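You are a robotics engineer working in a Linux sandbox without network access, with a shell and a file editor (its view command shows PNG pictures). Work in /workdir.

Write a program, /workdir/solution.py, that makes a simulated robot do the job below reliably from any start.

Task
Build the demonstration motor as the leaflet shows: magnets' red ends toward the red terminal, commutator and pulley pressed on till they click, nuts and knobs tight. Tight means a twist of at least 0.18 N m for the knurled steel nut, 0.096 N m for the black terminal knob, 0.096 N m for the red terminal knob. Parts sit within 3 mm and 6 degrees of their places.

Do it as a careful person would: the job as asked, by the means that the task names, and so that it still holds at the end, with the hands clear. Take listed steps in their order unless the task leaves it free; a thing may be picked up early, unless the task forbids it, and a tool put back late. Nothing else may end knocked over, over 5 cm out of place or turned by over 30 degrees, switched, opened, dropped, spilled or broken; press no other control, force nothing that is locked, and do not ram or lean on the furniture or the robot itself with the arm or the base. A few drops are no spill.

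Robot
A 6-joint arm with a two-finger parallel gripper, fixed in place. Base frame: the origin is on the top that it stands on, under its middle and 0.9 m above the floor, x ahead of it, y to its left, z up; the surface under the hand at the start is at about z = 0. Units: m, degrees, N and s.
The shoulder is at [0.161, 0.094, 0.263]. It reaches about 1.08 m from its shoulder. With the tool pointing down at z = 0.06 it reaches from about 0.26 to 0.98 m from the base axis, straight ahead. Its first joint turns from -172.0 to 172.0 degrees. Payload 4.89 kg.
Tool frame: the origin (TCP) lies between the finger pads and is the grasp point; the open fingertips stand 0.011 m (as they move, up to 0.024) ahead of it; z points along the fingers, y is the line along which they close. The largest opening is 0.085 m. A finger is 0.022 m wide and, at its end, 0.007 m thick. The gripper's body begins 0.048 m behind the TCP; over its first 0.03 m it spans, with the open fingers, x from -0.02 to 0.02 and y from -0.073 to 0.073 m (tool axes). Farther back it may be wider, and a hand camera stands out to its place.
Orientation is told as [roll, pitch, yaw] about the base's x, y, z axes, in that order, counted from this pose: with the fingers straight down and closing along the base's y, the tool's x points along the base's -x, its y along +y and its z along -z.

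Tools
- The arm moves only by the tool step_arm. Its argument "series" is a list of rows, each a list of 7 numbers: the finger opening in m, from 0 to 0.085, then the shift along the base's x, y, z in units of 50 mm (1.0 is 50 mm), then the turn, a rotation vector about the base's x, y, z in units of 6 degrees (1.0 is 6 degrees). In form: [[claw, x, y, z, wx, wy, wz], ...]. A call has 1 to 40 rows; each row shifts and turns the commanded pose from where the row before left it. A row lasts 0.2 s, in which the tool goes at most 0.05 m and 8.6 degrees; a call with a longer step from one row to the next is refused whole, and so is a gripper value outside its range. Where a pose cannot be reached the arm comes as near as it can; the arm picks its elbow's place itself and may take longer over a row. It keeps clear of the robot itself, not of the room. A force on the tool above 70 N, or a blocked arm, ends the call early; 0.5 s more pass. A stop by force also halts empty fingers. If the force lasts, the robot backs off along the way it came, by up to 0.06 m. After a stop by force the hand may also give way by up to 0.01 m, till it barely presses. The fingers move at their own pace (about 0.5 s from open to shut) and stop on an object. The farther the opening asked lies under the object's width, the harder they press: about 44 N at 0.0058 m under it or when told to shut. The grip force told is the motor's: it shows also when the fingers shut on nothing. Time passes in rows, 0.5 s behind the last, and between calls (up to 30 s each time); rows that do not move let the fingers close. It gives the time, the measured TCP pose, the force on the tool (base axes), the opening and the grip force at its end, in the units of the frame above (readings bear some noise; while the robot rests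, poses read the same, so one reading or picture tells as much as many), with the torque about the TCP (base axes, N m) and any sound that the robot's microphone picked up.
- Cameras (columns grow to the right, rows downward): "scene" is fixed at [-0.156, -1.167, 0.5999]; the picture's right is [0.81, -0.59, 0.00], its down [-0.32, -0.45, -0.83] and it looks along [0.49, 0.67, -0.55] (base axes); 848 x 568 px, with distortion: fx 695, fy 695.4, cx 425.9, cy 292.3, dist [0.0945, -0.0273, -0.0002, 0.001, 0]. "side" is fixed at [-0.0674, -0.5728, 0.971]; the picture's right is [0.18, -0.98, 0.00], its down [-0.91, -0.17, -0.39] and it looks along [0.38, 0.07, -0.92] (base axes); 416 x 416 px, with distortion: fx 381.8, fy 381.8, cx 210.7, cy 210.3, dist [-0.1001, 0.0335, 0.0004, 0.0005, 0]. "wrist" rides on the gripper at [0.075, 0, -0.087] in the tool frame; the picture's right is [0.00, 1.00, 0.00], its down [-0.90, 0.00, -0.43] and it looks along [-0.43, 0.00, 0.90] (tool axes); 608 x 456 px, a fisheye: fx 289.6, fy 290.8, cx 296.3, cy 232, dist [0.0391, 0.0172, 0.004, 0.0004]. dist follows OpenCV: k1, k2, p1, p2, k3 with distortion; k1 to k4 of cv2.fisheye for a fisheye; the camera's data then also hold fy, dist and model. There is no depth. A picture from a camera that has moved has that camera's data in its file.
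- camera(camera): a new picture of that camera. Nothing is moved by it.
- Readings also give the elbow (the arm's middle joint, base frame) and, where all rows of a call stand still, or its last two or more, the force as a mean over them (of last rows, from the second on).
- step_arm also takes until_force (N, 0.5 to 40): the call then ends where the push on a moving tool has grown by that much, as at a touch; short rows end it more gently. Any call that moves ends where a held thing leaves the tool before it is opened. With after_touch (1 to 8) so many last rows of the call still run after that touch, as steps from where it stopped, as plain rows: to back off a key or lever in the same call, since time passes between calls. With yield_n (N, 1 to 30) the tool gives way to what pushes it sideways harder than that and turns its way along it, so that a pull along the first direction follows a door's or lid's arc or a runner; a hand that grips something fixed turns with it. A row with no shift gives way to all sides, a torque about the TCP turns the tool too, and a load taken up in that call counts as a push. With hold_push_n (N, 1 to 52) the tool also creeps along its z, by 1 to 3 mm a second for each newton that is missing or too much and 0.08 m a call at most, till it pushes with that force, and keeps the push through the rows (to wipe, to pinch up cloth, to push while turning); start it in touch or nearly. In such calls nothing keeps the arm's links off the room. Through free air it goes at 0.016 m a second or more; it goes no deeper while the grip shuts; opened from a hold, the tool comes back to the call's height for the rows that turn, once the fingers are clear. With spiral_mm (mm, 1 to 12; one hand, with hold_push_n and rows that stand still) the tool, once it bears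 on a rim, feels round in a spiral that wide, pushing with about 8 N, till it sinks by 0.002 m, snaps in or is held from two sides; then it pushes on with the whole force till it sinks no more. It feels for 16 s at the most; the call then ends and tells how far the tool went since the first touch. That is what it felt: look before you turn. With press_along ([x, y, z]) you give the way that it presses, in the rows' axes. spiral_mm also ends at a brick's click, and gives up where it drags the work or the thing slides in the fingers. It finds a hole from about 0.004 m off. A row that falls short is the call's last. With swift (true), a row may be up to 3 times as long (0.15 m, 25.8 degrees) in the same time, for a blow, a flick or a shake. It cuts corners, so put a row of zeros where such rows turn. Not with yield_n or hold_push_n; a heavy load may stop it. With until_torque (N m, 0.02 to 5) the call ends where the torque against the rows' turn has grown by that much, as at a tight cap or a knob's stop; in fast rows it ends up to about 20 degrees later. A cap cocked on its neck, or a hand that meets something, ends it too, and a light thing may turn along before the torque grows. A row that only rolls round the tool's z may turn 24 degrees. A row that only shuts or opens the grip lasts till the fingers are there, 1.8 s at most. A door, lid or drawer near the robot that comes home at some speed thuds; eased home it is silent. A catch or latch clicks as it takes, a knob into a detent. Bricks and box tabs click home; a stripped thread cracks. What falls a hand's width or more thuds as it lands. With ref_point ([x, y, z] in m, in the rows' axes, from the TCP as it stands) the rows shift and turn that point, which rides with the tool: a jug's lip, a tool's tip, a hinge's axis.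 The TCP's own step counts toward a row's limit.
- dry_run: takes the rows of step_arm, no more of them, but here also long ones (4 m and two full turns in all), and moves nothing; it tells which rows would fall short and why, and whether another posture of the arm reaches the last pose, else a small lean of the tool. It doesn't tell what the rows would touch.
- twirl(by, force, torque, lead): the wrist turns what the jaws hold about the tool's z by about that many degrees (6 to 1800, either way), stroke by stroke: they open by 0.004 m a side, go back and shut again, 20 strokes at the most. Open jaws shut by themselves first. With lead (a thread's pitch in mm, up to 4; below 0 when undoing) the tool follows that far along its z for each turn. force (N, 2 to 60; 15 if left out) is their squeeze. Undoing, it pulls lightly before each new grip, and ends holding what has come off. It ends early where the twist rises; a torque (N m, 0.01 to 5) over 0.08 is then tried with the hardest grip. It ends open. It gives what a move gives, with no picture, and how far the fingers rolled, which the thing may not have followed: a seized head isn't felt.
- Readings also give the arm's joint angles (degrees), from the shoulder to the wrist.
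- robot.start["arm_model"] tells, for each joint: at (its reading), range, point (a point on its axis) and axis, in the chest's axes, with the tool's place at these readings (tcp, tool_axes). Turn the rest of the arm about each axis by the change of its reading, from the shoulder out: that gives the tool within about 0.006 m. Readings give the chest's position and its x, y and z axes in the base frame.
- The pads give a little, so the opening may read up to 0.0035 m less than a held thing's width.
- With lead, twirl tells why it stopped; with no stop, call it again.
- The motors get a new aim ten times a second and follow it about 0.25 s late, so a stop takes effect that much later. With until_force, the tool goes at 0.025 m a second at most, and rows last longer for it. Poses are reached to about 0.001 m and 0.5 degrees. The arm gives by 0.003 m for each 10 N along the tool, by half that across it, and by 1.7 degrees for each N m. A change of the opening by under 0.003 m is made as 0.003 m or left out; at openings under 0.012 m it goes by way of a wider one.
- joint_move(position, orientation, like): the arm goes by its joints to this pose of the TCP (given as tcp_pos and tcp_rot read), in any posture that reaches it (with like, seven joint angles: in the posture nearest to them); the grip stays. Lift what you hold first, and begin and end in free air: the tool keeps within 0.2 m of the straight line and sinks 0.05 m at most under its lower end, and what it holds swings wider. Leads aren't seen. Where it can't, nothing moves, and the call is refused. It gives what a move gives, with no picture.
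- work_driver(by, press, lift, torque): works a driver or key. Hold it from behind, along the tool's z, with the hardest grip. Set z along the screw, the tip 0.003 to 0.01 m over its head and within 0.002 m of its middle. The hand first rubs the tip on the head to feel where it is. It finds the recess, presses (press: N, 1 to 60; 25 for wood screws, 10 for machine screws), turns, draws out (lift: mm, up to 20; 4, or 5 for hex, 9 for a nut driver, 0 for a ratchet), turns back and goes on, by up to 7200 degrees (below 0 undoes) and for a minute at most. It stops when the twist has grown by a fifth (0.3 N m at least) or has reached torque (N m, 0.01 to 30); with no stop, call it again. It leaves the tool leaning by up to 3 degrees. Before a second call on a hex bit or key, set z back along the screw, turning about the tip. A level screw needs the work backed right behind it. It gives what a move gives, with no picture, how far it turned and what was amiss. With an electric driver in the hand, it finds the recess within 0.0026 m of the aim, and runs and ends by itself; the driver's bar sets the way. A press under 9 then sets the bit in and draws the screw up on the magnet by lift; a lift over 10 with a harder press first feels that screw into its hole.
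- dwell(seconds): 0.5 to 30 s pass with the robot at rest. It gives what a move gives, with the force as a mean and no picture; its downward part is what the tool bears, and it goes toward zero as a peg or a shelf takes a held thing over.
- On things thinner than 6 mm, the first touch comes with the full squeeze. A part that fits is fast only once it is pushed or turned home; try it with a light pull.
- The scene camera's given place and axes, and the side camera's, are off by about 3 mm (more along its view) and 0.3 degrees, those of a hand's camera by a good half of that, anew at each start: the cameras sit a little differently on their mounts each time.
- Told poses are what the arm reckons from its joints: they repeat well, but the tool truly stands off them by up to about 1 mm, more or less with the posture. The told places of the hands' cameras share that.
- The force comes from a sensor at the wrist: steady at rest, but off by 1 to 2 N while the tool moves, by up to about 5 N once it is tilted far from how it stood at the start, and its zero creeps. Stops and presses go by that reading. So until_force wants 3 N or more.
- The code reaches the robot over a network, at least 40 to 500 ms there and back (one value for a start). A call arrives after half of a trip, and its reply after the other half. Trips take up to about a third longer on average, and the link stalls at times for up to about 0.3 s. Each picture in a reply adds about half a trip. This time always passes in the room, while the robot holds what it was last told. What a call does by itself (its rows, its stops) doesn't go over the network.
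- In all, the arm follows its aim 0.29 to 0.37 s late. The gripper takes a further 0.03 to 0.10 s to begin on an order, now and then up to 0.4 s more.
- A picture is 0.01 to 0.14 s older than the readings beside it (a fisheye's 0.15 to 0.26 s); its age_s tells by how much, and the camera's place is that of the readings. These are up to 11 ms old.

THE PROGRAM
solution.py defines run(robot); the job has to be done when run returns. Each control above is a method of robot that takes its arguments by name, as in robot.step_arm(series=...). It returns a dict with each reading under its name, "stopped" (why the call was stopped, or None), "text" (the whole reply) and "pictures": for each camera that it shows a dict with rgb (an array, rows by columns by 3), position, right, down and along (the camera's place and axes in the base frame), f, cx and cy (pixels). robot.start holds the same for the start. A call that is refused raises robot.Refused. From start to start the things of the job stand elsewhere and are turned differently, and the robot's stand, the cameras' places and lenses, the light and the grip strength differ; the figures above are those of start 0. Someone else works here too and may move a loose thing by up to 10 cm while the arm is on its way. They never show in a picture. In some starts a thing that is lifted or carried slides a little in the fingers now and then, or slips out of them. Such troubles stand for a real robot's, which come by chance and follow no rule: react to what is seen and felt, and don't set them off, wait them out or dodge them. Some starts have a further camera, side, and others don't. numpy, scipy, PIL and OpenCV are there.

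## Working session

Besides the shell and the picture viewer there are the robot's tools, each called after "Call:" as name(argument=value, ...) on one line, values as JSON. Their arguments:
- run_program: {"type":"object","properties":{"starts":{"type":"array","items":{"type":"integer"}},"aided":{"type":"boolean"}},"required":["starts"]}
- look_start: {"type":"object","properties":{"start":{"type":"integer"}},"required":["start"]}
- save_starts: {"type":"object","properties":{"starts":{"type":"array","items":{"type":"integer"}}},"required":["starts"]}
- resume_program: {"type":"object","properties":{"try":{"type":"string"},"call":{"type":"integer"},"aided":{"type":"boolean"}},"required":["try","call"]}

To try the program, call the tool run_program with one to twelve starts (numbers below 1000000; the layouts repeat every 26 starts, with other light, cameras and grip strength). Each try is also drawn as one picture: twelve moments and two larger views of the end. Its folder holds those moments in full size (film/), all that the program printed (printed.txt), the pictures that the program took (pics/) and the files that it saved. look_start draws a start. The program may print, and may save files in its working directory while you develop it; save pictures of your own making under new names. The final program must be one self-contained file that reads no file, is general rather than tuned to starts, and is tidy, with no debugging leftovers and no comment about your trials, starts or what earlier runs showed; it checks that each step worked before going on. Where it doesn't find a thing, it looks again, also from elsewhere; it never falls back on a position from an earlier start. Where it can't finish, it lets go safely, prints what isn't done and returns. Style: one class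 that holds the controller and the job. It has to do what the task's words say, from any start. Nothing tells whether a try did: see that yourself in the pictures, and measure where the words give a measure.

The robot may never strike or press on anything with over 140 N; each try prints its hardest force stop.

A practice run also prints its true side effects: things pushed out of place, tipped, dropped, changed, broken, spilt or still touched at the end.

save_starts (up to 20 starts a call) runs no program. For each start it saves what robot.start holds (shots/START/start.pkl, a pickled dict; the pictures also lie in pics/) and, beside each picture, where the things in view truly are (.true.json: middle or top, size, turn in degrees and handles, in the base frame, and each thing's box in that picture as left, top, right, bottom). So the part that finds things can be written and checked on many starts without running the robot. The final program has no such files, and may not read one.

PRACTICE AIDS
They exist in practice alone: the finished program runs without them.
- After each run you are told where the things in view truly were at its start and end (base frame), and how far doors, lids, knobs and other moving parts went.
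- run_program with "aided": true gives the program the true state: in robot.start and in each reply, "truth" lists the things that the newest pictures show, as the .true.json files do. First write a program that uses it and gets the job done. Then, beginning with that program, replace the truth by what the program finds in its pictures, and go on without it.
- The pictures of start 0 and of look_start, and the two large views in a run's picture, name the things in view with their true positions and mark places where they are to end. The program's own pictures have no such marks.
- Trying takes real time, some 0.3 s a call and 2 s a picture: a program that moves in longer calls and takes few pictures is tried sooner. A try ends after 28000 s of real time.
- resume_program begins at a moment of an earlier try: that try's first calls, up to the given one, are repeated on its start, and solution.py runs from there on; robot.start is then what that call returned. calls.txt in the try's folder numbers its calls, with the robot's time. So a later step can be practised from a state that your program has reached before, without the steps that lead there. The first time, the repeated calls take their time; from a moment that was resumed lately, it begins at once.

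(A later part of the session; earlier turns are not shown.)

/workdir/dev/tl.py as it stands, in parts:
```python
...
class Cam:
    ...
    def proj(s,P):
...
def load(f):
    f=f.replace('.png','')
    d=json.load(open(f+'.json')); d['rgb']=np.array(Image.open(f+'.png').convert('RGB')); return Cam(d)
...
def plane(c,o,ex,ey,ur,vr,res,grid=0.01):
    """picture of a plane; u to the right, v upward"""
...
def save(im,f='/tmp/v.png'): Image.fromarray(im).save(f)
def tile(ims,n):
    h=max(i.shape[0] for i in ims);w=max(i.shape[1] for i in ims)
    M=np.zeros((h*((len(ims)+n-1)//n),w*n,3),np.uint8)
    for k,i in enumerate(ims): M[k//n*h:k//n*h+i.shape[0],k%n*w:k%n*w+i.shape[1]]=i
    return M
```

View /tmp/v.png

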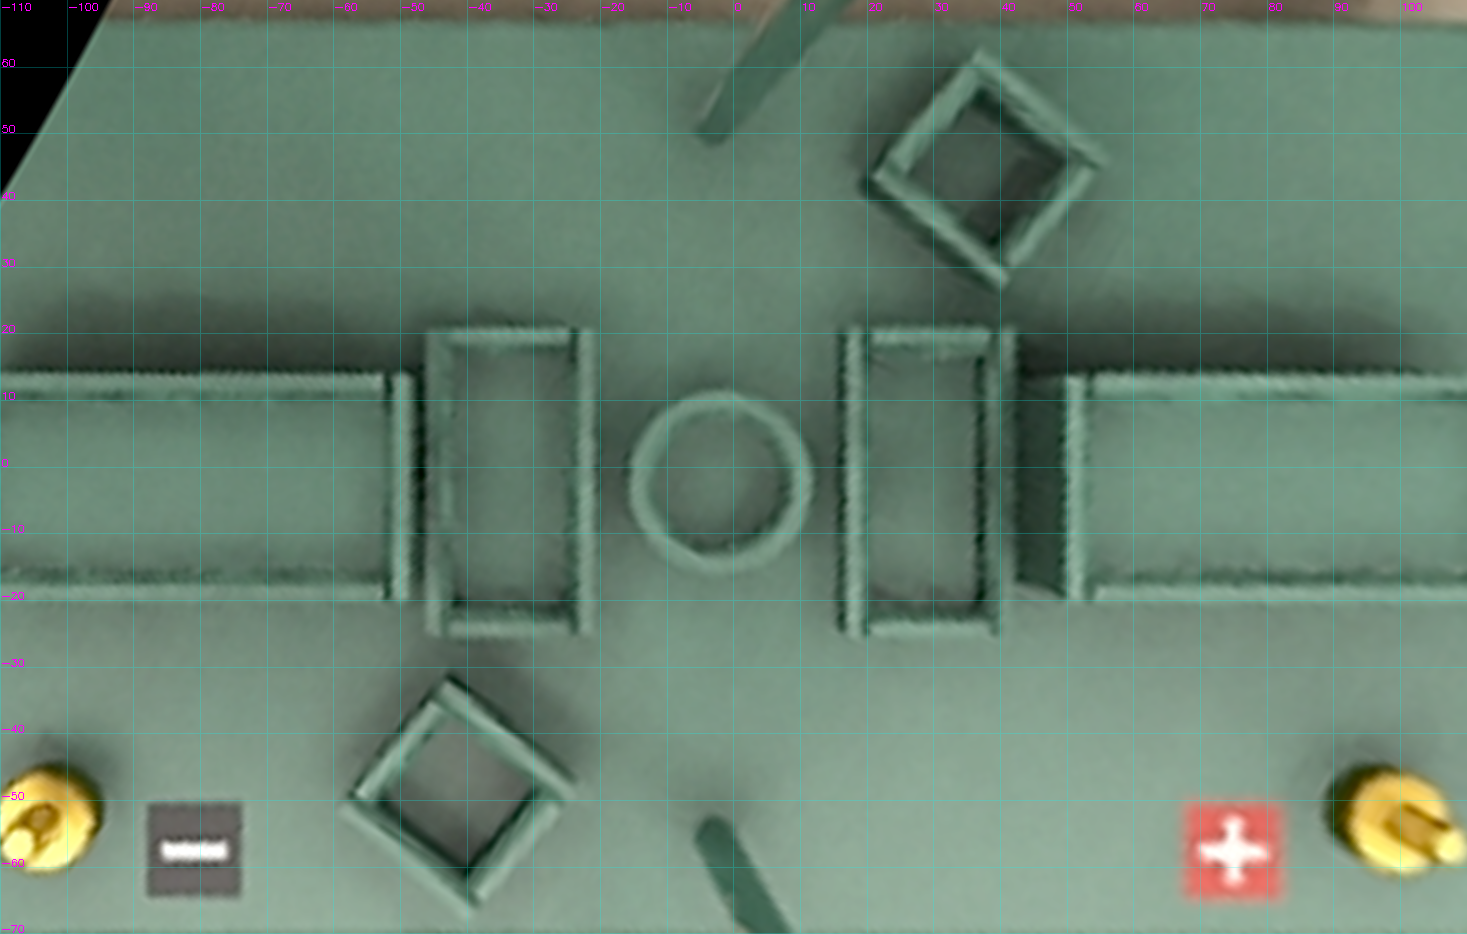

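View /tmp/v2.png

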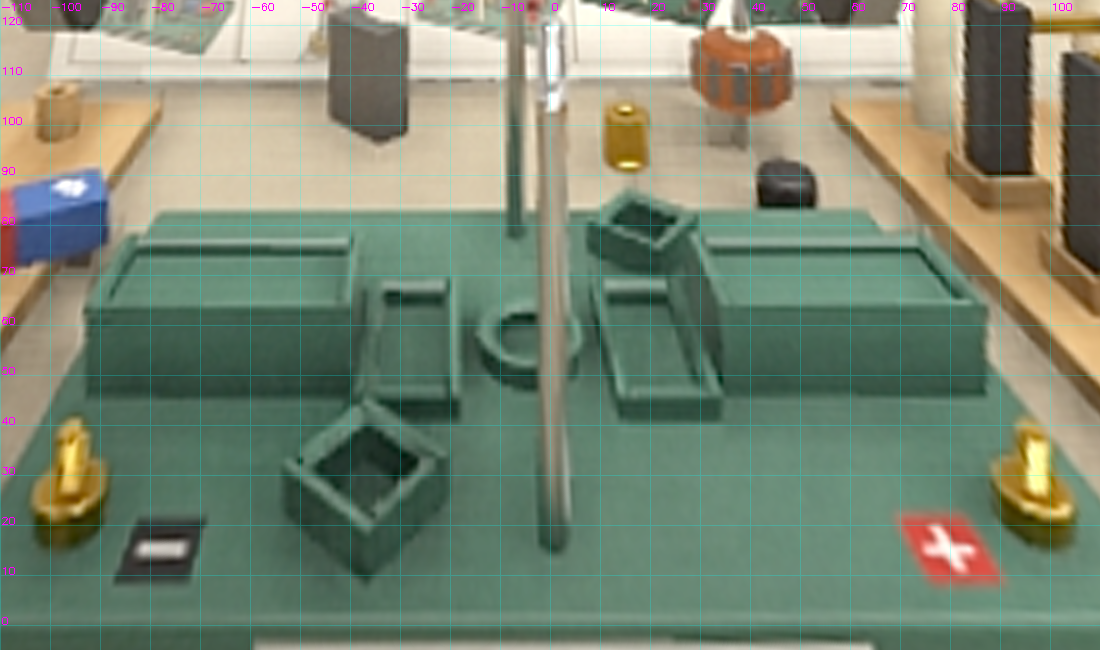

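```bash
cd /workdir/dev; cat > p1_geom.py <<'E'
MM = 0.001
UP = np.array([0.0, 0.0, 1.0])


# ---------------------------------------------------------------- poses

def frame(place=(0, 0, 0), turn=(0, 0, 0)):
    """4 x 4 pose from a place and a rotation vector in degrees."""
    pose = np.eye(4)
    pose[:3, :3] = cv2.Rodrigues(np.radians(np.asarray(turn, float)))[0]
    pose[:3, 3] = place
    return pose


def flat(x=0.0, y=0.0, z=0.0, yaw=0.0):
    return frame((x, y, z), (0, 0, yaw))


def inverse(pose):
    return np.linalg.inv(pose)


def apply(pose, points):
    return np.asarray(points, float) @ pose[:3, :3].T + pose[:3, 3]


def shifted(pose, by):
    moved = pose.copy()
    moved[:3, 3] += by
    return moved


def turned(pose, turn, about):
    """The pose turned by a rotation vector (degrees) about a point."""
    return frame(about, turn) @ frame(-np.asarray(about, float)) @ pose


def turn_between(a, b):
    return Rotation.from_matrix(b[:3, :3] @ a[:3, :3].T).as_rotvec(degrees=True)


def yaw_of(pose):
    return np.degrees(np.arctan2(pose[1, 0], pose[0, 0]))


def tilt_of(pose):
    return np.degrees(np.arccos(np.clip(pose[2, 2], -1, 1)))


def wrapped(angle):
    return (angle + 180) % 360 - 180


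def norm(v):
    return np.linalg.norm(v, axis=-1)


def unit(v):
    return v / (norm(v)[..., None] + 1e-12)


def sphere(count):
    """Directions spread evenly over the sphere."""
    k = np.arange(count) + 0.5
    z = 1 - 2 * k / count
    a = k * np.pi * (3 - np.sqrt(5))
    return np.c_[np.sqrt(1 - z * z) * np.cos(a), np.sqrt(1 - z * z) * np.sin(a), z]


# ---------------------------------------------------------------- shapes (drawn in mm)

Prism = namedtuple("Prism", "outline low high paint cap pose")


def prism(outline, low, high, paint, cap=None, at=(0, 0, 0), turn=(0, 0, 0)):
    return Prism(np.asarray(outline, float) * MM, low * MM, high * MM, paint, cap or paint,
                 frame(np.asarray(at) * MM, turn))


def rod(diameter, low, high, paint, sides=24, **where):
    a = np.arange(sides) * 2 * np.pi / sides
    return prism(np.c_[np.cos(a), np.sin(a)] * diameter / 2, low, high, paint, **where)


def block(length, width, low, high, paint, **where):
    corners = np.array([[1, 1], [-1, 1], [-1, -1], [1, -1]]) * [length / 2, width / 2]
    return prism(corners, low, high, paint, **where)


def spot(diameter, height, paint, facing=1, **where):
    """A round mark on a face that looks up (or down)."""
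    low, high = sorted((height - 0.5 * facing, height + 0.1 * facing))
    return rod(diameter, low, high, paint, sides=16, **where)


def fence(length, width, wall, low, high, paint, at=(0, 0, 0), yaw=0.0):
    """Four walls round a pocket of this inner size."""
    place = flat(*at, yaw)
    walls = []
    for side in (1, -1):
        walls.append(block(wall, width + 2 * wall, low, high, paint, turn=(0, 0, yaw),
                           at=apply(place, (side * (length + wall) / 2, 0, 0))))
        walls.append(block(length + wall, wall, low, high - 0.05, paint, turn=(0, 0, yaw),
                           at=apply(place, (0, side * (width + wall) / 2, 0))))
    return walls


class Shape:
    """A rigid body made of prisms, with samples of its edges and of its painted faces."""

    def __init__(self, prisms, step=1.5):
        self.prisms = prisms
        planes = [self.bounding_planes(p) for p in prisms]
        self.planes = np.vstack(planes)
        self.first_plane = np.cumsum([0] + [len(p) for p in planes[:-1]])
        self.edges = self.outer([self.edge_samples(p, step * MM) for p in prisms])
        self.faces = self.outer([self.face_samples(p, step * MM) for p in prisms])
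        points = self.edges["point"]
        self.low, self.high = points.min(0), points.max(0)
        self.middle = (self.low + self.high) / 2
        self.radius = norm(points - self.middle).max()

    @staticmethod
    def bounding_planes(p):
        hull = ConvexHull(p.outline).equations
        normals = np.vstack([np.c_[hull[:, :2], np.zeros(len(hull))], UP, -UP]) @ p.pose[:3, :3].T
        return np.c_[normals, np.r_[hull[:, 2], -p.high, p.low] - normals @ p.pose[:3, 3]]

    @staticmethod
    def spread(length, step):
        count = max(1, int(round(length / step)))
        return (np.arange(count) + 0.5) / count

    @classmethod
    def edge_samples(cls, p, step):
        corners = np.c_[p.outline, np.zeros(len(p.outline))]
        sides = np.roll(corners, -1, 0) - corners
        outward = unit(np.cross(sides, UP))
        rows = []
        for i, (corner, side) in enumerate(zip(corners, sides)):
            for start, run, left, right in ((corner + p.high * UP, side, outward[i], UP),
                                            (corner + p.low * UP, side, outward[i], -UP),
                                            (corner + p.low * UP, (p.high - p.low) * UP, outward[i - 1], outward[i])):
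                t = cls.spread(norm(run), step)
                rows += [np.r_[start + k * run, run / len(t), left, right] for k in t]
        rows = np.array(rows)
        turn = p.pose[:3, :3].T
        return dict(point=apply(p.pose, rows[:, :3]), run=rows[:, 3:6] @ turn,
                    left=rows[:, 6:9] @ turn, right=rows[:, 9:] @ turn)

    @classmethod
    def face_samples(cls, p, step):
        corners = np.c_[p.outline, np.zeros(len(p.outline))]
        points, areas, paints = [], [], []
        heights = p.low + (p.high - p.low) * cls.spread(p.high - p.low, step)
        for corner, side in zip(corners, np.roll(corners, -1, 0) - corners):
            t = cls.spread(norm(side), step)
            points += [corner + k * side + z * UP for k in t for z in heights]
            count = len(t) * len(heights)
            areas += [np.cross(side, UP) * (p.high - p.low) / count] * count
            paints += [p.paint] * count
        low, size = p.outline.min(0), np.ptp(p.outline, axis=0)
        contour = (p.outline / MM).astype(np.float32)
        grid = [low + size * (a, b) for a in cls.spread(size[0], step) for b in cls.spread(size[1], step)]
        grid = [g for g in grid if cv2.pointPolygonTest(contour, tuple(g / MM), False) > 0]
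        for z, facing in ((p.high, 1), (p.low, -1)):
            points += [np.r_[g, z] for g in grid]
            areas += [facing * UP * cv2.contourArea(contour) * MM * MM / len(grid)] * len(grid)
            paints += [p.cap] * len(grid)
        return dict(point=apply(p.pose, points), area=np.array(areas) @ p.pose[:3, :3].T, paint=np.array(paints))

    def outer(self, samples):
        """Joins the prisms' samples and drops those that lie inside another prism."""
        owner = np.concatenate([np.full(len(s["point"]), i) for i, s in enumerate(samples)])
        joined = {key: np.concatenate([s[key] for s in samples]) for key in samples[0]}
        depth = self.prism_distances(joined["point"])
        depth[np.arange(len(owner)), owner] = 1
        keep = depth.min(1) > -0.02 * MM
        return {key: value[keep] for key, value in dict(joined, owner=owner).items()}

    def prism_distances(self, points):
        return np.maximum.reduceat(points @ self.planes[:, :3].T + self.planes[:, 3], self.first_plane, axis=1)

    def distance(self, points):
        """Lower bound of each point's distance from the body; negative inside."""
        return self.prism_distances(points).min(1)

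    def hides(self, points, eye, owner=None, margin=-0.3 * MM):
        """Which of the points the body, grown by margin, hides from the eye."""
        if not len(points):
            return np.zeros(0, bool)
        height = points @ self.planes[:, :3].T + self.planes[:, 3] - margin
        climb = (eye - points) @ self.planes[:, :3].T
        crossing = -height / np.where(np.abs(climb) < 1e-9, 1e-9, climb)
        falling = climb <= -1e-9
        enter = np.maximum.reduceat(np.where(falling, crossing, 0.0), self.first_plane, axis=1)
        leave = np.minimum.reduceat(np.where(falling, 1.0, crossing), self.first_plane, axis=1)
        through = np.maximum(enter, 0) < np.minimum(leave, 1)
        if owner is not None:
            through[np.arange(len(points)), owner] = False
        return through.any(1)

    def drawn_edges(self, eye):
        """Indices of the edge samples that show as an outline or a crease from the eye."""
        e = self.edges
        sight = eye - e["point"]
        left, right = (sight * e["left"]).sum(1) > 0, (sight * e["right"]).sum(1) > 0
        sharp = (e["left"] * e["right"]).sum(1) < 0.85
        drawn = np.flatnonzero((left != right) | (sharp & left & right))
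        return drawn[~self.hides(e["point"][drawn], eye, e["owner"][drawn])]

E
cat > hdr.py <<'E'
from collections import namedtuple
from functools import lru_cache

import cv2
import numpy as np
from scipy.spatial import ConvexHull
from scipy.spatial.transform import Rotation

E
cat > dimfit.py <<'E'
import pickle,sys
exec(open('/workdir/dev/hdr.py').read()+open('/workdir/dev/p1_geom.py').read())
from tl import *
L=pickle.load(open('/workdir/runs/006_start0/log.pkl','rb'))
import os
def mk(d,off=None):
    c=Cam(d); c.img=cv2.GaussianBlur(c.rgb.astype(np.float32),(0,0),0.5); c.o0,c.R0=c.o.copy(),c.R.copy()
    dark=(c.rgb.max(2)<70).astype(np.uint8)
    c.mask=np.ones(dark.shape,bool)
    if c.fish:
        ref=Cam(L['open85']).rgb.max(2)<95; ref[:270]=0
        ref=cv2.morphologyEx(ref.astype(np.uint8),cv2.MORPH_CLOSE,np.ones((15,15)))
        yy,xx=np.mgrid[:456,:608]
        c.mask=(cv2.dilate(ref,np.ones((11,11)))==0)&(np.hypot(xx-296,yy-232)<315)
        if off is not None: setoff(c,off)
    return c
def setoff(c,off):
    c.o=c.o0+c.R0@off[:3]; c.R=c.R0@cv2.Rodrigues(off[3:])[0]
def measure(sh,T,c,reach,occ=()):
    eye=apply(inverse(T),c.o); i=sh.drawn_edges(eye)
    X=apply(T,sh.edges['point'][i]); 
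    ok=np.ones(len(i),bool)
    for s2,T2 in occ: ok&=~s2.hides(apply(inverse(T2),X),apply(inverse(T2),c.o))
    uv=c.proj(X); t=c.proj(X+sh.edges['run'][i]@T[:3,:3].T)-uv; w=norm(t); n=unit(t)[:,::-1]*[1,-1]
    ok&=(uv[:,0]>4)&(uv[:,0]<c.rgb.shape[1]-5)&(uv[:,1]>4)&(uv[:,1]<c.rgb.shape[0]-5)
    ok[ok]&=c.mask[uv[ok,1].astype(int),uv[ok,0].astype(int)]
    i,uv,n,w=i[ok],uv[ok],n[ok],w[ok]
    if not len(i): return i,uv,n,w
    s=np.arange(-reach-1,reach+1.01,0.25)
    q=(uv[:,None]+s[None,:,None]*n[:,None]).astype(np.float32)
    pr=cv2.remap(c.img,q[...,0],q[...,1],cv2.INTER_CUBIC)
    g=norm(pr[:,4:]-pr[:,:-4]); s=s[2:-2]
    pk=(g[:,1:-1]>=g[:,:-2])&(g[:,1:-1]>g[:,2:])
    sc=np.where(pk,np.sqrt(g[:,1:-1])*np.exp(-0.5*(s[1:-1]/reach*1.5)**2),0); k=sc.argmax(1)+1; a=np.arange(len(k))
    den=g[a,k-1]-2*g[a,k]+g[a,k+1]; d=s[k]+0.125*(g[a,k-1]-g[a,k+1])/np.minimum(den,-1e-6)*(sc.max(1)>0)
    w=np.minimum(w,3)*np.clip((g[a,k]-5)/20,0,1)*(sc.max(1)>0)
    return i,uv+d[:,None]*n,n,w
def dimfit(build,dims,free,T,cams,off=None,fitcam=False,dof=(1,1,1,0,0,1),sched=(5,4,3,2,2,1.5,1.5),occ=(),step=1.5,verbose=True):
    dims=dict(dims); off=np.zeros(6) if off is None else off.copy(); T=T.copy()
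    for reach in sched:
        sh=Shape(build(dims),step)
        for c in cams:
            if c.fish: setoff(c,off)
        M=[measure(sh,T,c,reach,occ) for c in cams]
        def res(P,T): return np.concatenate([((c.proj(apply(T,P[m[0]]))-m[1])*m[2]).sum(1) for c,m in zip(cams,M)])
        P=sh.edges['point']; r=res(P,T); w=np.concatenate([m[3] for m in M]); J=[]; pri=[]
        for k in range(6):
            d=np.zeros(6); d[k]=1e-5; J.append((res(P,shifted(turned(T,np.degrees(d[3:]),T[:3,3]),d[:3]))-r)/1e-5*dof[k]); pri.append(1e2)
        for k in range(6):
            d=off.copy(); d[k]+=1e-5
            [setoff(c,d) for c in cams if c.fish]; J.append((res(P,T)-r)/1e-5*fitcam); pri.append(1e5 if k<3 else 3e4)
        [setoff(c,off) for c in cams if c.fish]
        for k in free:
            for h in (1e-3,-1e-3):
                P2=Shape(build(dict(dims,**{k:dims[k]+h})),step).edges['point']
                if P2.shape==P.shape and np.abs(P2-P).max()<1e-4: break
            else: P2=P
            J.append((res(P2,T)-r)/h); pri.append(0.3)
        J=np.array(J).T; x=np.zeros(J.shape[1])
        for it in range(5):
            ww=w/(1+((r+J@x)/(0.25*reach))**2); H=J.T@(J*ww[:,None])+np.diag(pri); x=np.linalg.solve(H,-J.T@(ww*r))
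        T=shifted(turned(T,np.degrees(x[3:6]),T[:3,3]),x[:3]); off+=x[6:12]
        for k,v in zip(free,x[12:]): dims[k]+=v
    sd=np.sqrt(np.diag(np.linalg.inv(H)))*0.7
    if verbose: print('rms %.2f'%np.sqrt((ww*r*r).sum()/ww.sum()),'pos',(T[:3,3]*1000).round(2),'yaw %.2f tilt %.2f'%(yaw_of(T),tilt_of(T)),'off',(off[:3]*1000).round(2),np.degrees(off[3:]).round(3),'\n  ',' '.join('%s=%.2f(%.2f)'%(k,dims[k],s) for k,s in zip(free,sd[12:])))
    return dims,T,off,Shape(build(dims),step)
def overlay(sh,T,c,size=500,pad=12,gam=0.75):
    i=sh.drawn_edges(apply(inverse(T),c.o)); uv=c.proj(apply(T,sh.edges['point'][i]))
    lo,hi=np.maximum(uv.min(0)-pad,0),np.minimum(uv.max(0)+pad,c.rgb.shape[1::-1]); z=size/max(hi-lo); 
    im=cv2.warpAffine((255*(c.rgb/255.)**gam).astype(np.uint8),np.array([[z,0,-lo[0]*z],[0,z,-lo[1]*z]]),tuple(int(v) for v in (hi-lo)*z),flags=cv2.INTER_CUBIC)
    for p in (uv-lo)*z: cv2.circle(im,tuple(int(v*16) for v in p),14,(255,0,255),-1,cv2.LINE_AA,4)
    return im
E
cat > fitbase.py <<'E'
from dimfit import *
def base(d):
    g='green'; top=d['top']; P=[block(d['L'],d['W'],0,top,g)]
    P+=[rod(d['ringo'],top-1,d['ringh'],g),spot(d['ringi'],d['ringh'],g)]
    for s in (1,-1):
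        P+=fence(d['shl'],d['shw'],d['wall'],top-1,d['shh'],g,at=(s*d['shx'],0,0))
        P+=fence(d['ml'],d['mw'],d['wall'],top-1,d['mh'],g,at=(s*d['mx'],0,0))
        P+=[block(d['ml']+1,d['mw']+1,top-1,d['mf'],g,at=(s*d['mx'],0,0))]
        P+=fence(d['bl'],d['bl'],d['wall'],top-1,d['bh'],g,at=(s*d['bx'],s*d['by'],0),yaw=d['ba'])
        P+=[rod(d['sd'],top-1,d['sh'],'steel',sides=12,at=(0,s*d['sy'],0))]
        P+=[rod(d['td'],top-1,d['th'],'brass',at=(s*d['tx'],d['ty'],0)),rod(d['pd'],top,d['ph'],'brass',sides=12,at=(s*d['tx'],d['ty'],0))]
        P+=[block(d['lab'],d['lab'],top-1,top+.1,'red',at=(s*d['lx'],d['ly'],0))]
    return P
D=dict(top=16,L=232,W=136,ringo=26,ringi=20,ringh=21,shl=18,shw=38,wall=3,shh=21,shx=29.5,ml=57,mw=24,mh=39,mf=35,mx=74,bl=18,bh=27,bx=38,by=45,ba=50,sd=6,sh=120,sy=52,td=14,th=23,tx=96,ty=-50,pd=5,ph=36,lab=14,lx=78,ly=-55)
if __name__=='__main__':
    cams=[mk(L[n]) for n in ('base0','base1','base2','base3','base4','baseside1')]+[mk(load('/workdir/runs/004_start0/pics/%03d_wrist'%k).d) for k in (5,11,13)]
    T=flat(0.281,-0.526,0,-90)
    d,T,off,sh=dimfit(base,D,[],T,cams,fitcam=True,sched=(8,6,4,3),step=3)
    d,T,off,sh=dimfit(base,D,[k for k in D if k!='top'],T,cams,off,fitcam=True,sched=(3,2.5,2,1.5,1.5),step=3)
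    pickle.dump((d,T,off),open('base.pkl','wb'))
    save(tile([overlay(sh,T,cams[k],1400) for k in (6,5)],1))
E
time python3 fitbase.py
```

```text
rms 0.63 pos [ 281.22 -524.7     2.43] yaw -90.08 tilt 0.00 off [1.01 0.95 0.46] [0.17  0.214 0.109] 
   
rms 0.27 pos [ 281.17 -524.66    2.36] yaw -90.17 tilt 0.00 off [ 0.98 -0.84  3.04] [-0.082  0.199  0.173] 
   L=228.49(0.07) W=135.02(0.04) ringo=26.07(0.05) ringi=21.16(0.08) ringh=22.72(0.10) shl=17.87(0.03) shw=39.69(0.04) wall=2.03(0.01) shh=22.67(0.06) shx=28.99(0.02) ml=56.69(0.04) mw=25.74(0.02) mh=38.66(0.05) mf=35.00(1.28) mx=73.83(0.02) bl=19.68(0.03) bh=26.91(0.06) bx=37.17(0.02) by=44.29(0.02) ba=49.97(0.10) sd=5.70(0.02) sh=117.27(0.09) sy=51.87(0.03) td=13.39(0.05) th=24.22(0.10) tx=95.79(0.05) ty=-48.00(0.03) pd=4.10(0.07) ph=35.90(0.12) lab=14.02(0.05) lx=76.11(0.04) ly=-54.07(0.04)
real	0m46.012s
user	0m58.839s
sys	0m2.905s
```

View /tmp/v.png

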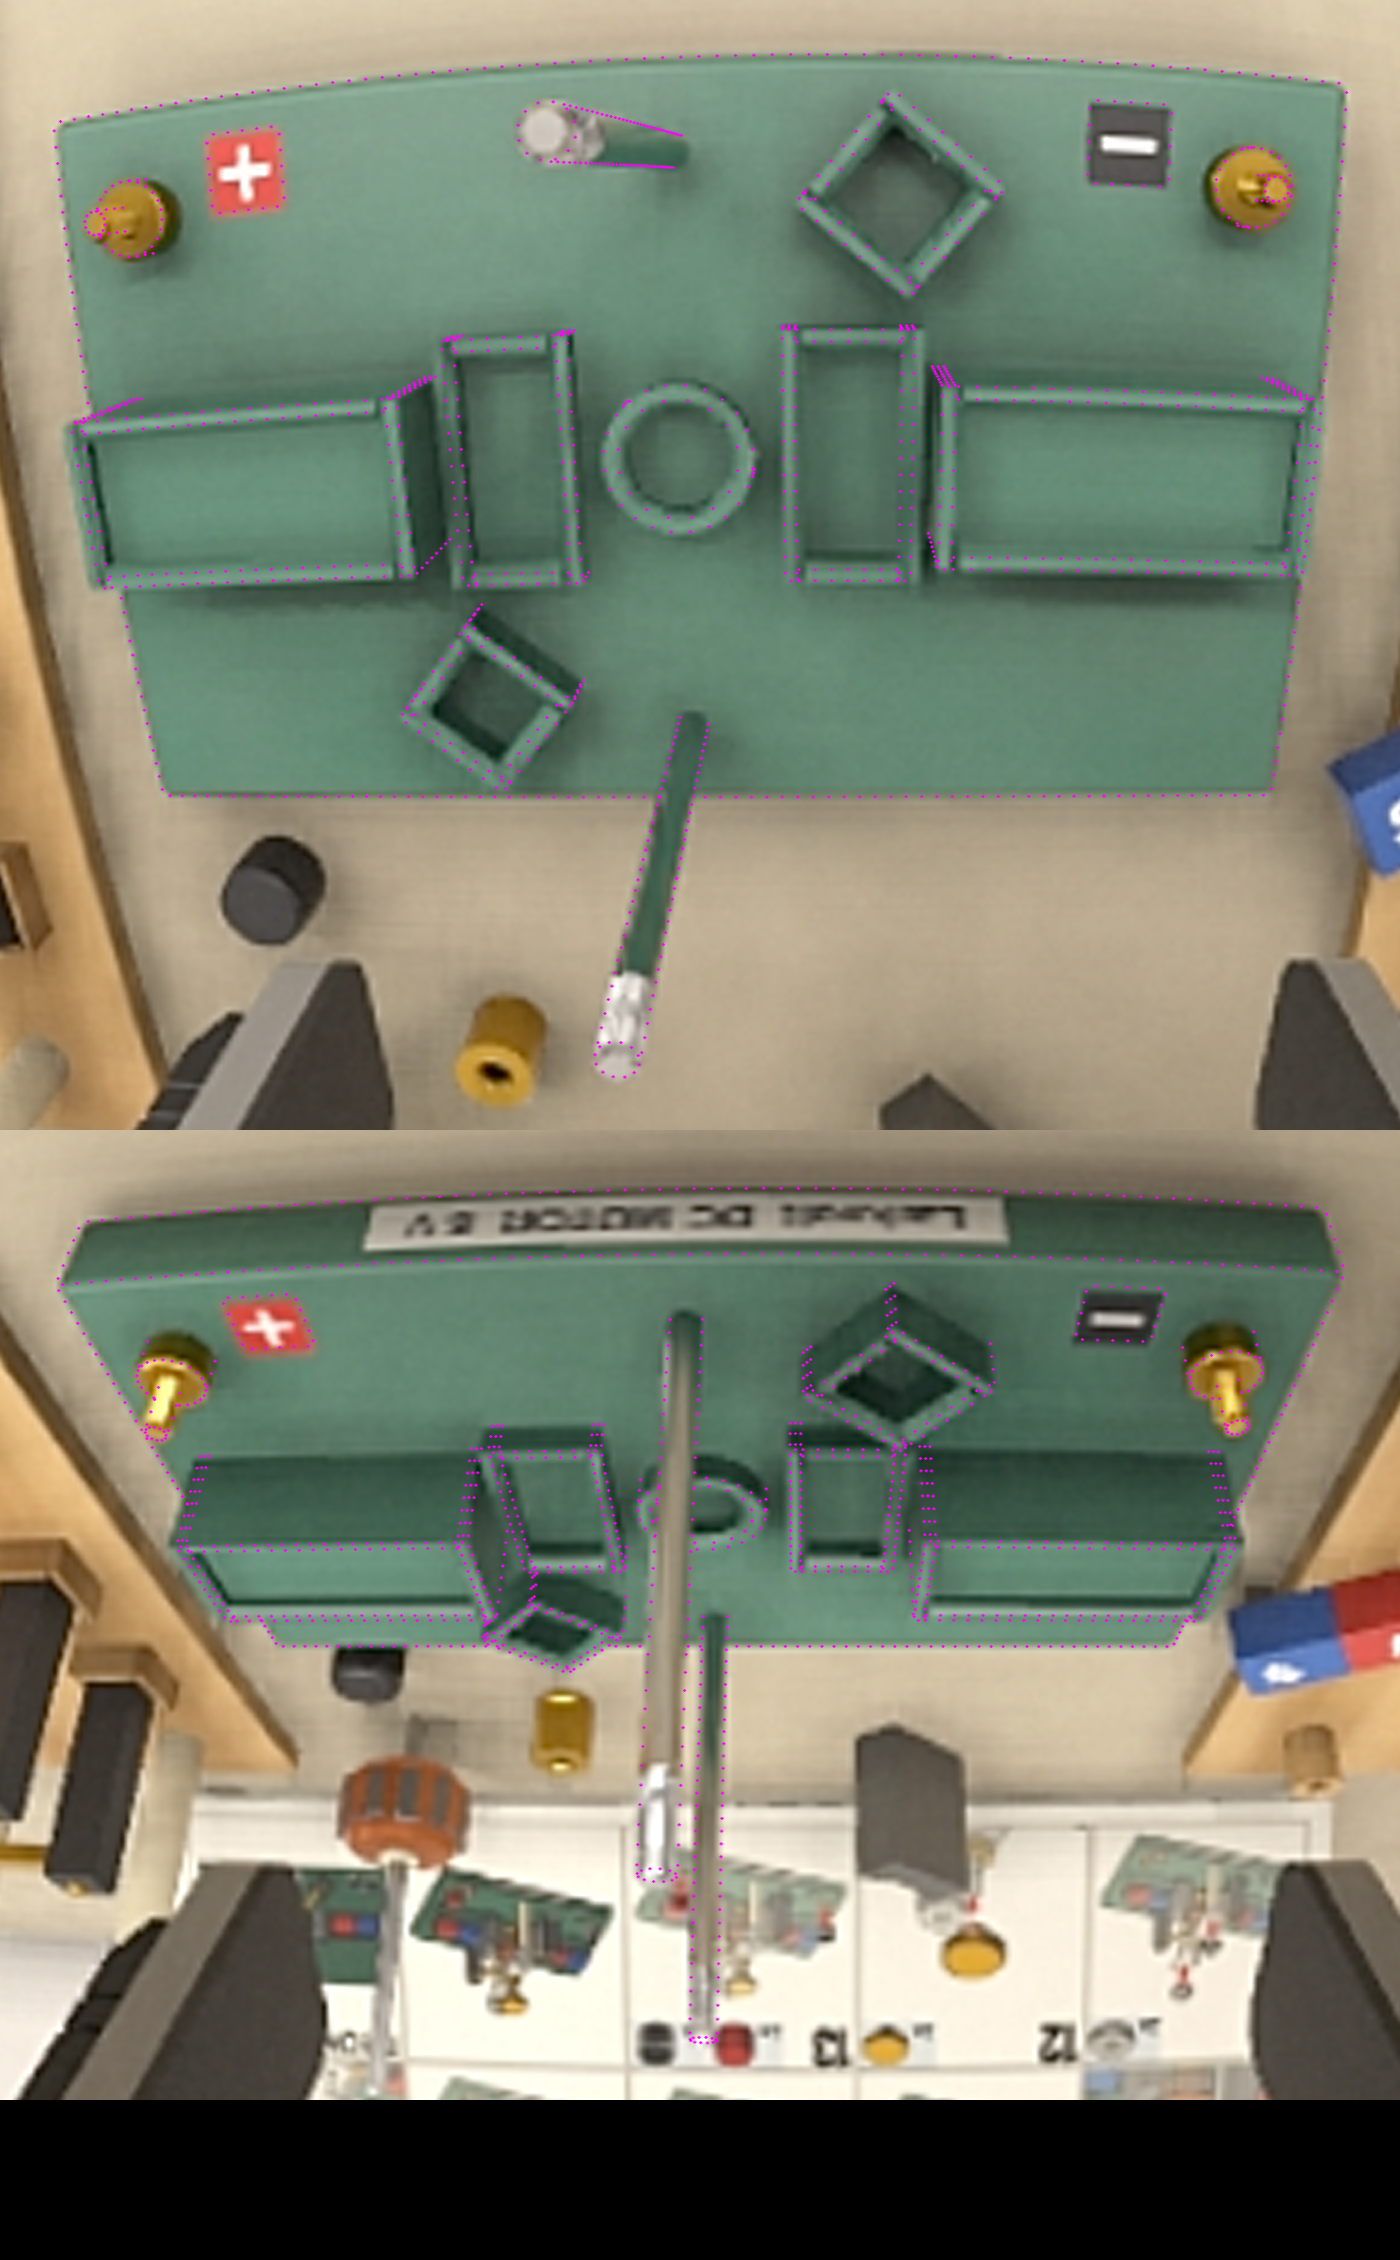

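```bash
cd /workdir/dev; cat > fitparts.py <<'E'
from dimfit import *
_,TB,off=pickle.load(open('base.pkl','rb'))
ALL={n:mk(L[n],off) for n in L if L[n]['model']=='fisheye' and (not n.startswith('open') or n=='open85') and n not in('baseside0','baseside2','baseside3','bush0','pulley2')}
for k in (2,5,8,11,13,17,20,23,26,28,31): ALL['x%d'%k]=mk(load('/workdir/runs/004_start0/pics/%03d_wrist'%k).d,off)
def near(p,n=8,maxd=0.3):
    o=[]
    for k,c in ALL.items():
        u=c.proj(np.array(p)); d=norm(c.o-p)
        if 25<u[0]<580 and 25<u[1]<430 and c.mask[int(u[1]),int(u[0])] and d<maxd: o.append((d,k))
    return [ALL[k] for d,k in sorted(o)[:n]]
def shoe(d):
    a=np.linspace(-1,1,9)*d['cw']/2; R=((d['cw']/2)**2+d['dp']**2)/(2*d['dp'])
    arc=[(-d['t']/2+np.sqrt(R*R-y*y)-(R-d['dp']),y) for y in a[::-1]]
    return [prism([(d['t']/2,-d['w']/2),(d['t']/2,d['w']/2),(-d['t']/2,d['w']/2)]+arc+[(-d['t']/2,-d['w']/2)],0,d['h'],'iron')]
def cyl(d): return [rod(d['d'],0,d['h'],'a')]+([spot(d['hole'],d['h'],'b')] if 'hole' in d else [])
def step2(d): return [rod(d['d'],d['h0'],d['h'],'a'),rod(d['d0'],0,d['h0']+.5,'a'),spot(d['hole'],d['h'],'b')]
def comm(d): return [rod(d['d'],0,d['h'],'a'),spot(d['w'],d['h'],'b'),spot(d['hole'],d['h']+.1,'b')]
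def mag(d): return [block(d['l']/2,d['w'],0,d['h'],'a',at=(s*d['l']/4,0,0)) for s in (1,-1)]
def rotor(d): return [rod(d['s'],0,d['h'],'a',sides=12),rod(d['d'],d['z0'],d['z1'],'a'),rod(d['d2'],d['z2'],d['z3'],'a'),rod(d['d3'],d['z1'],d['z4'],'a')]
def pulley(d): return [rod(d['d'],d['z1'],d['h'],'a'),rod(d['d'],d['z2'],d['z3'],'a'),rod(d['g'],d['z2']+1,d['h']-1,'a'),rod(d['d0'],0,d['z3'],'a')]
def brush(d): return [block(d['a'],d['a'],0,d['h'],'a'),block(d['l'],d['w'],d['z0'],d['z1'],'b',at=(-d['l']/2,0,0)),block(d['l2']-d['l']+1,d['w2'],d['z0']-.3,d['z1']+.3,'b',at=(-(d['l']-1+d['l2'])/2,0,0)),spot(d['sc'],d['h']+0.4,'b')]
def bridge(d): return [block(d['w'],d['l'],0,d['h'],'a'),spot(d['c'],d['h'],'b')]+[spot(d['e'],d['h'],'b',at=(0,s*d['y'],0)) for s in (1,-1)]
J=dict(
shoe=(shoe,dict(t=14,w=36,h=46,cw=28,dp=4.5),flat(.268,-.273,.009,-56+180)),
shoe2=(shoe,dict(t=14,w=36,h=46,cw=28,dp=4.5),flat(.451,-.469,0,133+180)),
cup=(cyl,dict(d=17,h=20,hole=6.5),flat(.419,-.575,0)),
knob=(cyl,dict(d=20,h=17),flat(.379,-.624,0)),
bush=(step2,dict(d=20,h=18,h0=6,d0=11,hole=6.5),flat(.105,-.584,0)),
nut=(step2,dict(d=26,h=13,h0=3.5,d0=13,hole=6.5),flat(.289,-.876,0)),
comm=(comm,dict(d=22,h=16,w=18,hole=7),flat(.377,-.234,0)),
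mag=(mag,dict(l=54,w=22,h=16),flat(.344,-.366,.009,119)),
rotor=(rotor,dict(s=6,h=118,d=40,z0=22,z1=40,d2=34,z2=18,z3=45,d3=10,z4=48),flat(.431,-.624,0)),
pulley=(pulley,dict(d=36,h=18,z1=15,z2=8,z3=11,g=28,d0=14),flat(.039,-.373,0)),
pillar=(cyl,dict(d=16,h=78,hole=7),flat(.432,-.704,.009)),
pillar2=(cyl,dict(d=16,h=78,hole=7),flat(.432,-.770,.009)),
brush=(brush,dict(a=16,h=66,l=38,w=5,z0=55,z1=62,l2=46,w2=5,sc=7),flat(.325,-.699,.009,90)),
brush2=(brush,dict(a=16,h=66,l=38,w=5,z0=55,z1=62,l2=46,w2=5,sc=7),flat(.379,-.699,.009,90)),
bridge=(bridge,dict(w=24,l=128,h=8,c=13,e=7,y=52),flat(.317,-.775,.018,-90)))
if __name__=='__main__':
  ims=[]
  for n in sys.argv[1:]:
    b,d,T=J[n]; cams=near(apply(T,[0,0,0.015])); print(n,len(cams))
    yaw=int(n[:3] in('sho','mag','bru','bri'))
    _,T,_,sh=dimfit(b,d,[],T,cams,off,dof=(1,1,0,0,0,yaw),sched=(6,4),verbose=False)
    d,T,_,sh=dimfit(b,d,list(d),T,cams,off,dof=(1,1,0,0,0,yaw),sched=(4,3,2,2,1.5,1.5))
    el=[abs(unit(c.o-T[:3,3])[2]) for c in cams]
    ims+=[overlay(sh,T,cams[0],280,6),overlay(sh,T,cams[int(np.argmin(el[1:]))+1],280,6)]
  save(tile(ims,6))
E
time python3 fitparts.py shoe shoe2 cup knob bush nut comm mag rotor pulley pillar pillar2 brush brush2 bridge | sed 's/off \[.*//' | paste - - - | sed 's/([0-9.]*)//g'
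```

```text
shoe 2	rms 0.31 pos [ 267.32 -272.68    9.  ] yaw 124.05 tilt 0.00 	   t=15.74 w=35.93 h=44.46 cw=21.60 dp=4.70
shoe2 7	rms 0.43 pos [ 450.9  -469.18    0.  ] yaw -46.68 tilt 0.00 	   t=15.92 w=36.03 h=44.77 cw=25.96 dp=-0.25
cup 8	rms 0.35 pos [ 418.6  -574.52    0.  ] yaw 0.00 tilt 0.00 	   d=17.89 h=19.07 hole=8.35
knob 8	rms 0.36 pos [ 378.25 -623.77    0.  ] yaw 0.00 tilt 0.00 	   d=20.32 h=14.59
bush 4	rms 0.28 pos [ 104.13 -583.47    0.  ] yaw 0.00 tilt 0.00 	   d=20.01 h=16.40 h0=6.23 d0=13.74 hole=7.90
nut 6	rms 0.35 pos [ 288.36 -875.63    0.  ] yaw 0.00 tilt 0.00 	   d=26.37 h=11.72 h0=3.56 d0=14.27 hole=7.24
comm 4	rms 0.31 pos [ 376.08 -234.35    0.  ] yaw 0.00 tilt 0.00 	   d=22.22 h=14.90 w=18.64 hole=8.61
mag 8	rms 0.32 pos [ 343.22 -365.7     9.  ] yaw 118.50 tilt 0.00 	   l=54.62 w=21.63 h=14.18
rotor 8	rms 0.38 pos [ 430.14 -623.9     0.  ] yaw 0.00 tilt 0.00 	   s=5.79 h=118.03 d=40.37 z0=24.00 z1=39.23 d2=32.20 z2=19.83 z3=43.84 d3=11.73 z4=47.18
pulley 2	rms 0.46 pos [  37.68 -368.03    0.  ] yaw 0.00 tilt 0.00 	   d=35.04 h=17.72 z1=17.66 z2=10.59 z3=10.25 g=34.58 d0=14.00
pillar 7	rms 0.32 pos [ 431.54 -704.04    9.  ] yaw 0.00 tilt 0.00 	   d=16.25 h=76.18 hole=7.84
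pillar2 6	rms 0.29 pos [ 431.58 -770.2     9.  ] yaw 0.00 tilt 0.00 	   d=16.26 h=75.93 hole=7.74
brush 8	rms 0.39 pos [ 324.08 -699.03    9.  ] yaw 90.04 tilt 0.00 	   a=15.53 h=66.45 l=38.68 w=5.76 z0=56.40 z1=61.14 l2=45.94 w2=4.58 sc=7.01
brush2 8	rms 0.36 pos [ 378.36 -698.87    9.  ] yaw 89.52 tilt 0.00 	   a=15.64 h=66.14 l=38.03 w=5.98 z0=56.34 z1=61.43 l2=46.24 w2=4.24 sc=6.77
bridge 5	rms 0.27 pos [ 316.05 -774.77   18.  ] yaw -90.17 tilt 0.00 	   w=24.00 l=128.29 h=6.47 c=12.51 e=6.86 y=51.96
real	0m31.474s
user	0m36.247s
sys	0m0.678s
```

View /tmp/v.png

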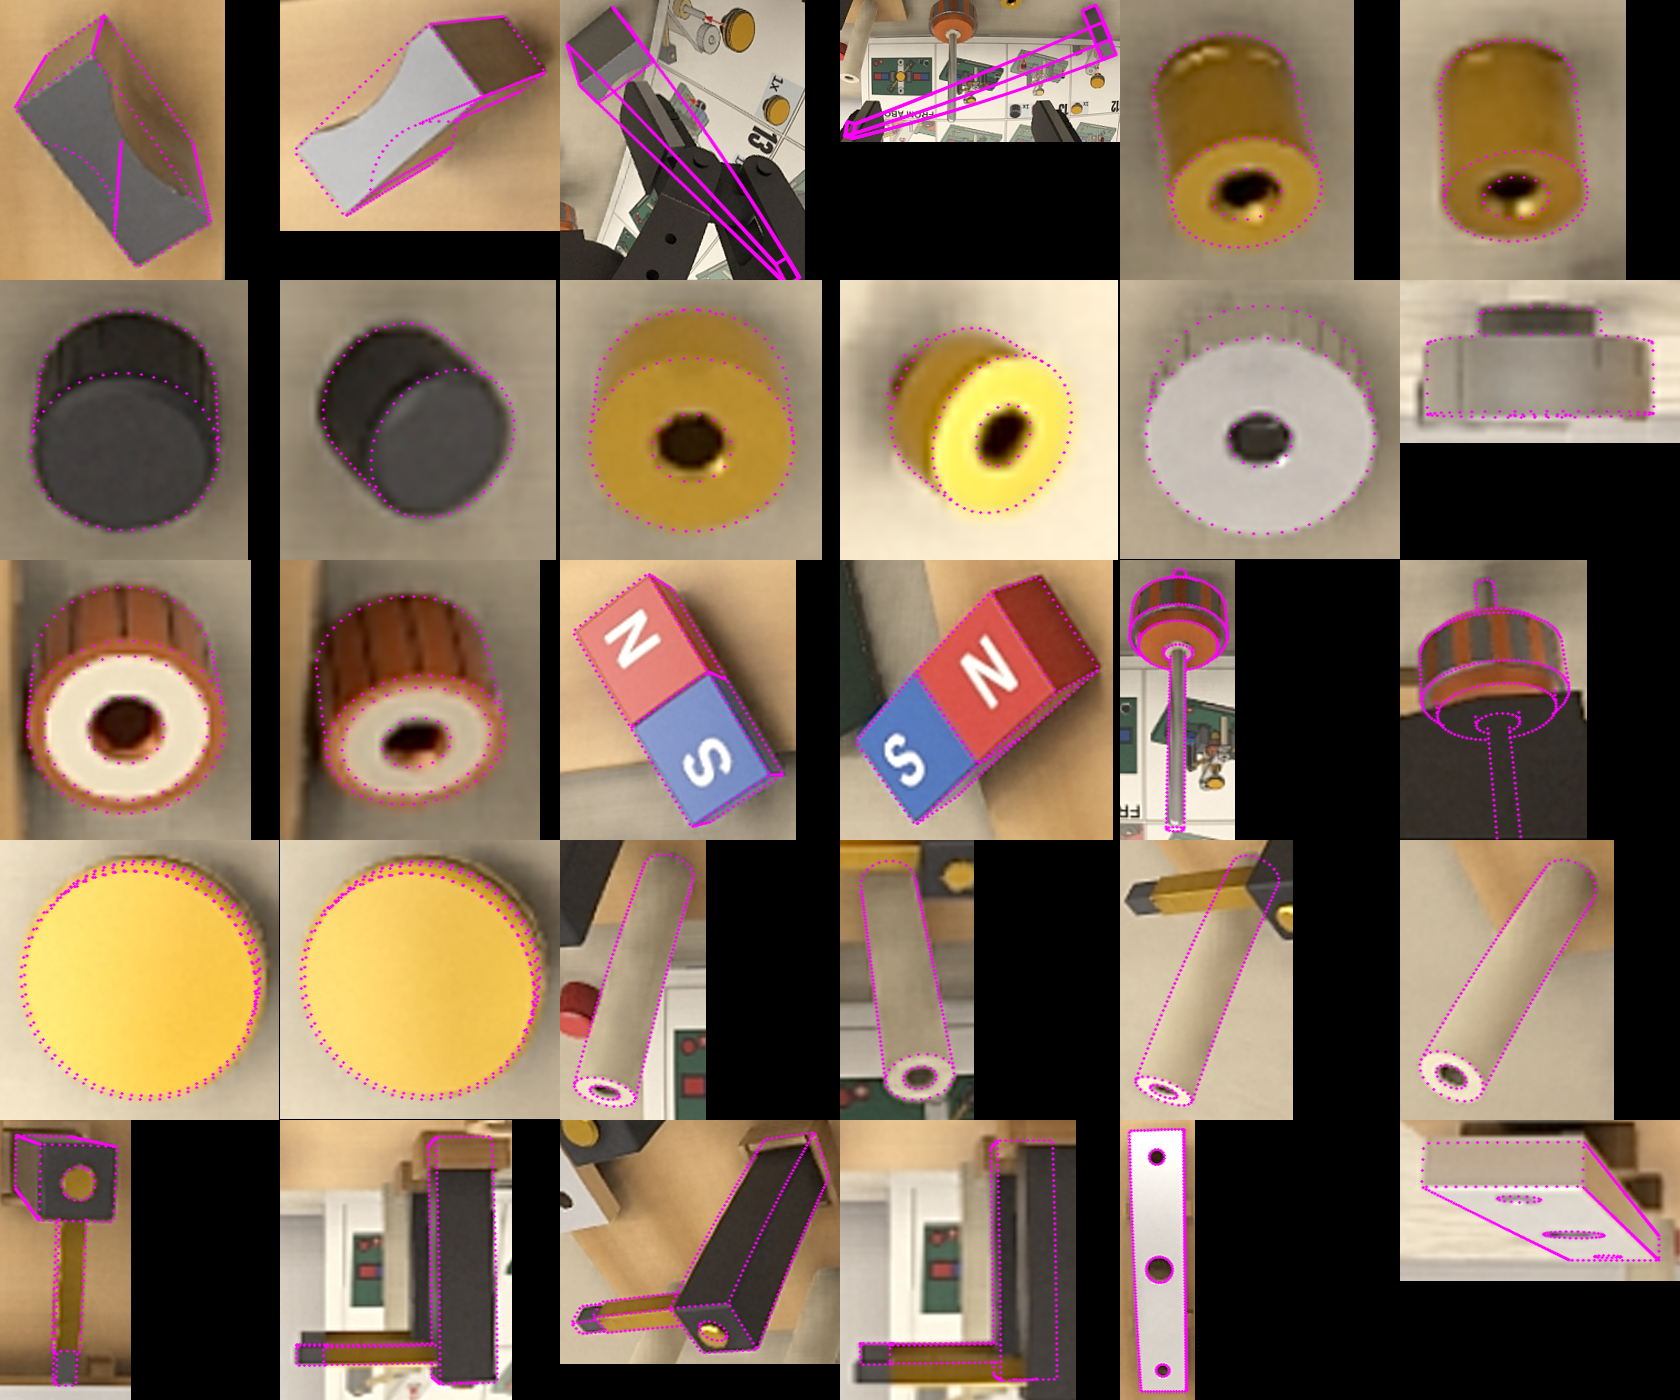

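```bash
cd /workdir/dev
cat > fitb2.py <<'E'
from dimfit import *
from fitbase import base
d,T,off=pickle.load(open('base.pkl','rb'))
cams=[mk(L[n]) for n in ('base0','base1','base2','base3','base4','baseside1','tray2')]+[mk(load('/workdir/runs/004_start0/pics/%03d_wrist'%k).d) for k in (5,11,13)]
T[2,3]=0.004
d,T,off,sh=dimfit(base,d,[k for k in d if k not in('top','mf')],T,cams,off+[0,-.0007,-.0014,0,0,0],fitcam=True,dof=(1,1,0,0,0,1),sched=(2.5,2,1.5,1.5),step=3)
pickle.dump((d,T,off),open('base.pkl','wb'))
T[2,3]=0
c=cams[6]; c.rgb=(255*(c.rgb/255.)**0.7).astype(np.uint8)
a=plane(c,apply(T,[0.115,0,0]),T[:3,1],UP,(-0.075,0.0),(-0.005,0.05),0.00012,0.005)
c=mk(L['tray0'],off); b=plane(c,[0.32,-0.74,0.009],[0,-1,0],[1,0,0],(-0.08,0.08),(-0.16,0.16),0.0004,0.01)
c=mk(L['comm0'],off);c=mk(load('/workdir/runs/004_start0/pics/000_wrist').d,off); e=plane(c,[0.35,-0.25,0.009],[0,-1,0],[1,0,0],(-0.16,0.16),(-0.16,0.16),0.0004,0.02)
save(np.hstack([b,e]));save(a,'/tmp/v2.png')
E
python3 fitb2.py | sed 's/([0-9.]*)//g';  sed -i 's/-56+180/-56/; s/133+180/133/' fitparts.py; python3 fitparts.py shoe shoe2 cup knob bush nut comm mag rotor  pillar brush bridge | sed 's/off \[.*//' | paste - - - | sed 's/([0-9.]*)//g'; python3 fitb2.py >/dev/null
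```

```text
rms 0.29 pos [ 281.15 -524.65    4.  ] yaw -90.17 tilt 0.00 off [ 0.97 -0.98  2.15] [-0.221  0.199  0.179] 
   L=227.74 W=134.41 ringo=26.09 ringi=21.16 ringh=21.86 shl=17.83 shw=39.64 wall=2.04 shh=22.15 shx=28.96 ml=56.71 mw=25.76 mh=37.72 mx=73.88 bl=19.68 bh=26.11 bx=37.19 by=44.30 ba=49.99 sd=5.42 sh=117.06 sy=51.71 td=13.27 th=24.07 tx=95.62 ty=-47.83 pd=4.02 ph=35.67 lab=13.98 lx=75.88 ly=-53.94
shoe 2	rms 0.30 pos [ 267.27 -272.63    9.  ] yaw -55.98 tilt 0.00 	   t=15.69 w=36.06 h=44.98 cw=25.15 dp=4.08
shoe2 7	rms 0.32 pos [ 450.83 -469.06    0.  ] yaw 133.08 tilt 0.00 	   t=15.99 w=35.91 h=45.00 cw=26.20 dp=4.01
cup 8	rms 0.31 pos [ 418.53 -574.61    0.  ] yaw 0.00 tilt 0.00 	   d=17.87 h=19.54 hole=8.50
knob 8	rms 0.33 pos [ 378.04 -623.81    0.  ] yaw 0.00 tilt 0.00 	   d=20.15 h=15.29
bush 4	rms 0.29 pos [ 104.12 -583.48    0.  ] yaw 0.00 tilt 0.00 	   d=20.09 h=16.99 h0=6.82 d0=12.10 hole=7.94
nut 6	rms 0.34 pos [ 288.42 -875.78    0.  ] yaw 0.00 tilt 0.00 	   d=26.51 h=12.14 h0=3.86 d0=14.04 hole=7.26
comm 4	rms 0.33 pos [ 376.12 -234.29    0.  ] yaw 0.00 tilt 0.00 	   d=22.17 h=15.68 w=18.62 hole=8.61
mag 8	rms 0.33 pos [ 343.29 -365.64    9.  ] yaw 118.50 tilt 0.00 	   l=54.76 w=21.43 h=14.95
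rotor 8	rms 0.31 pos [ 430.11 -623.96    0.  ] yaw 0.00 tilt 0.00 	   s=5.96 h=118.48 d=40.41 z0=24.50 z1=39.69 d2=32.12 z2=20.80 z3=44.19 d3=12.29 z4=46.84
pillar 7	rms 0.32 pos [ 431.21 -704.06    9.  ] yaw 0.00 tilt 0.00 	   d=16.19 h=76.96 hole=7.03
brush 8	rms 0.38 pos [ 324.09 -698.89    9.  ] yaw 90.00 tilt 0.00 	   a=15.58 h=67.14 l=38.80 w=5.80 z0=57.10 z1=61.78 l2=46.06 w2=4.57 sc=6.95
bridge 6	rms 0.28 pos [ 316.05 -774.74   18.  ] yaw -90.16 tilt 0.00 	   w=23.93 l=128.04 h=7.63 c=12.57 e=6.94 y=51.95
```

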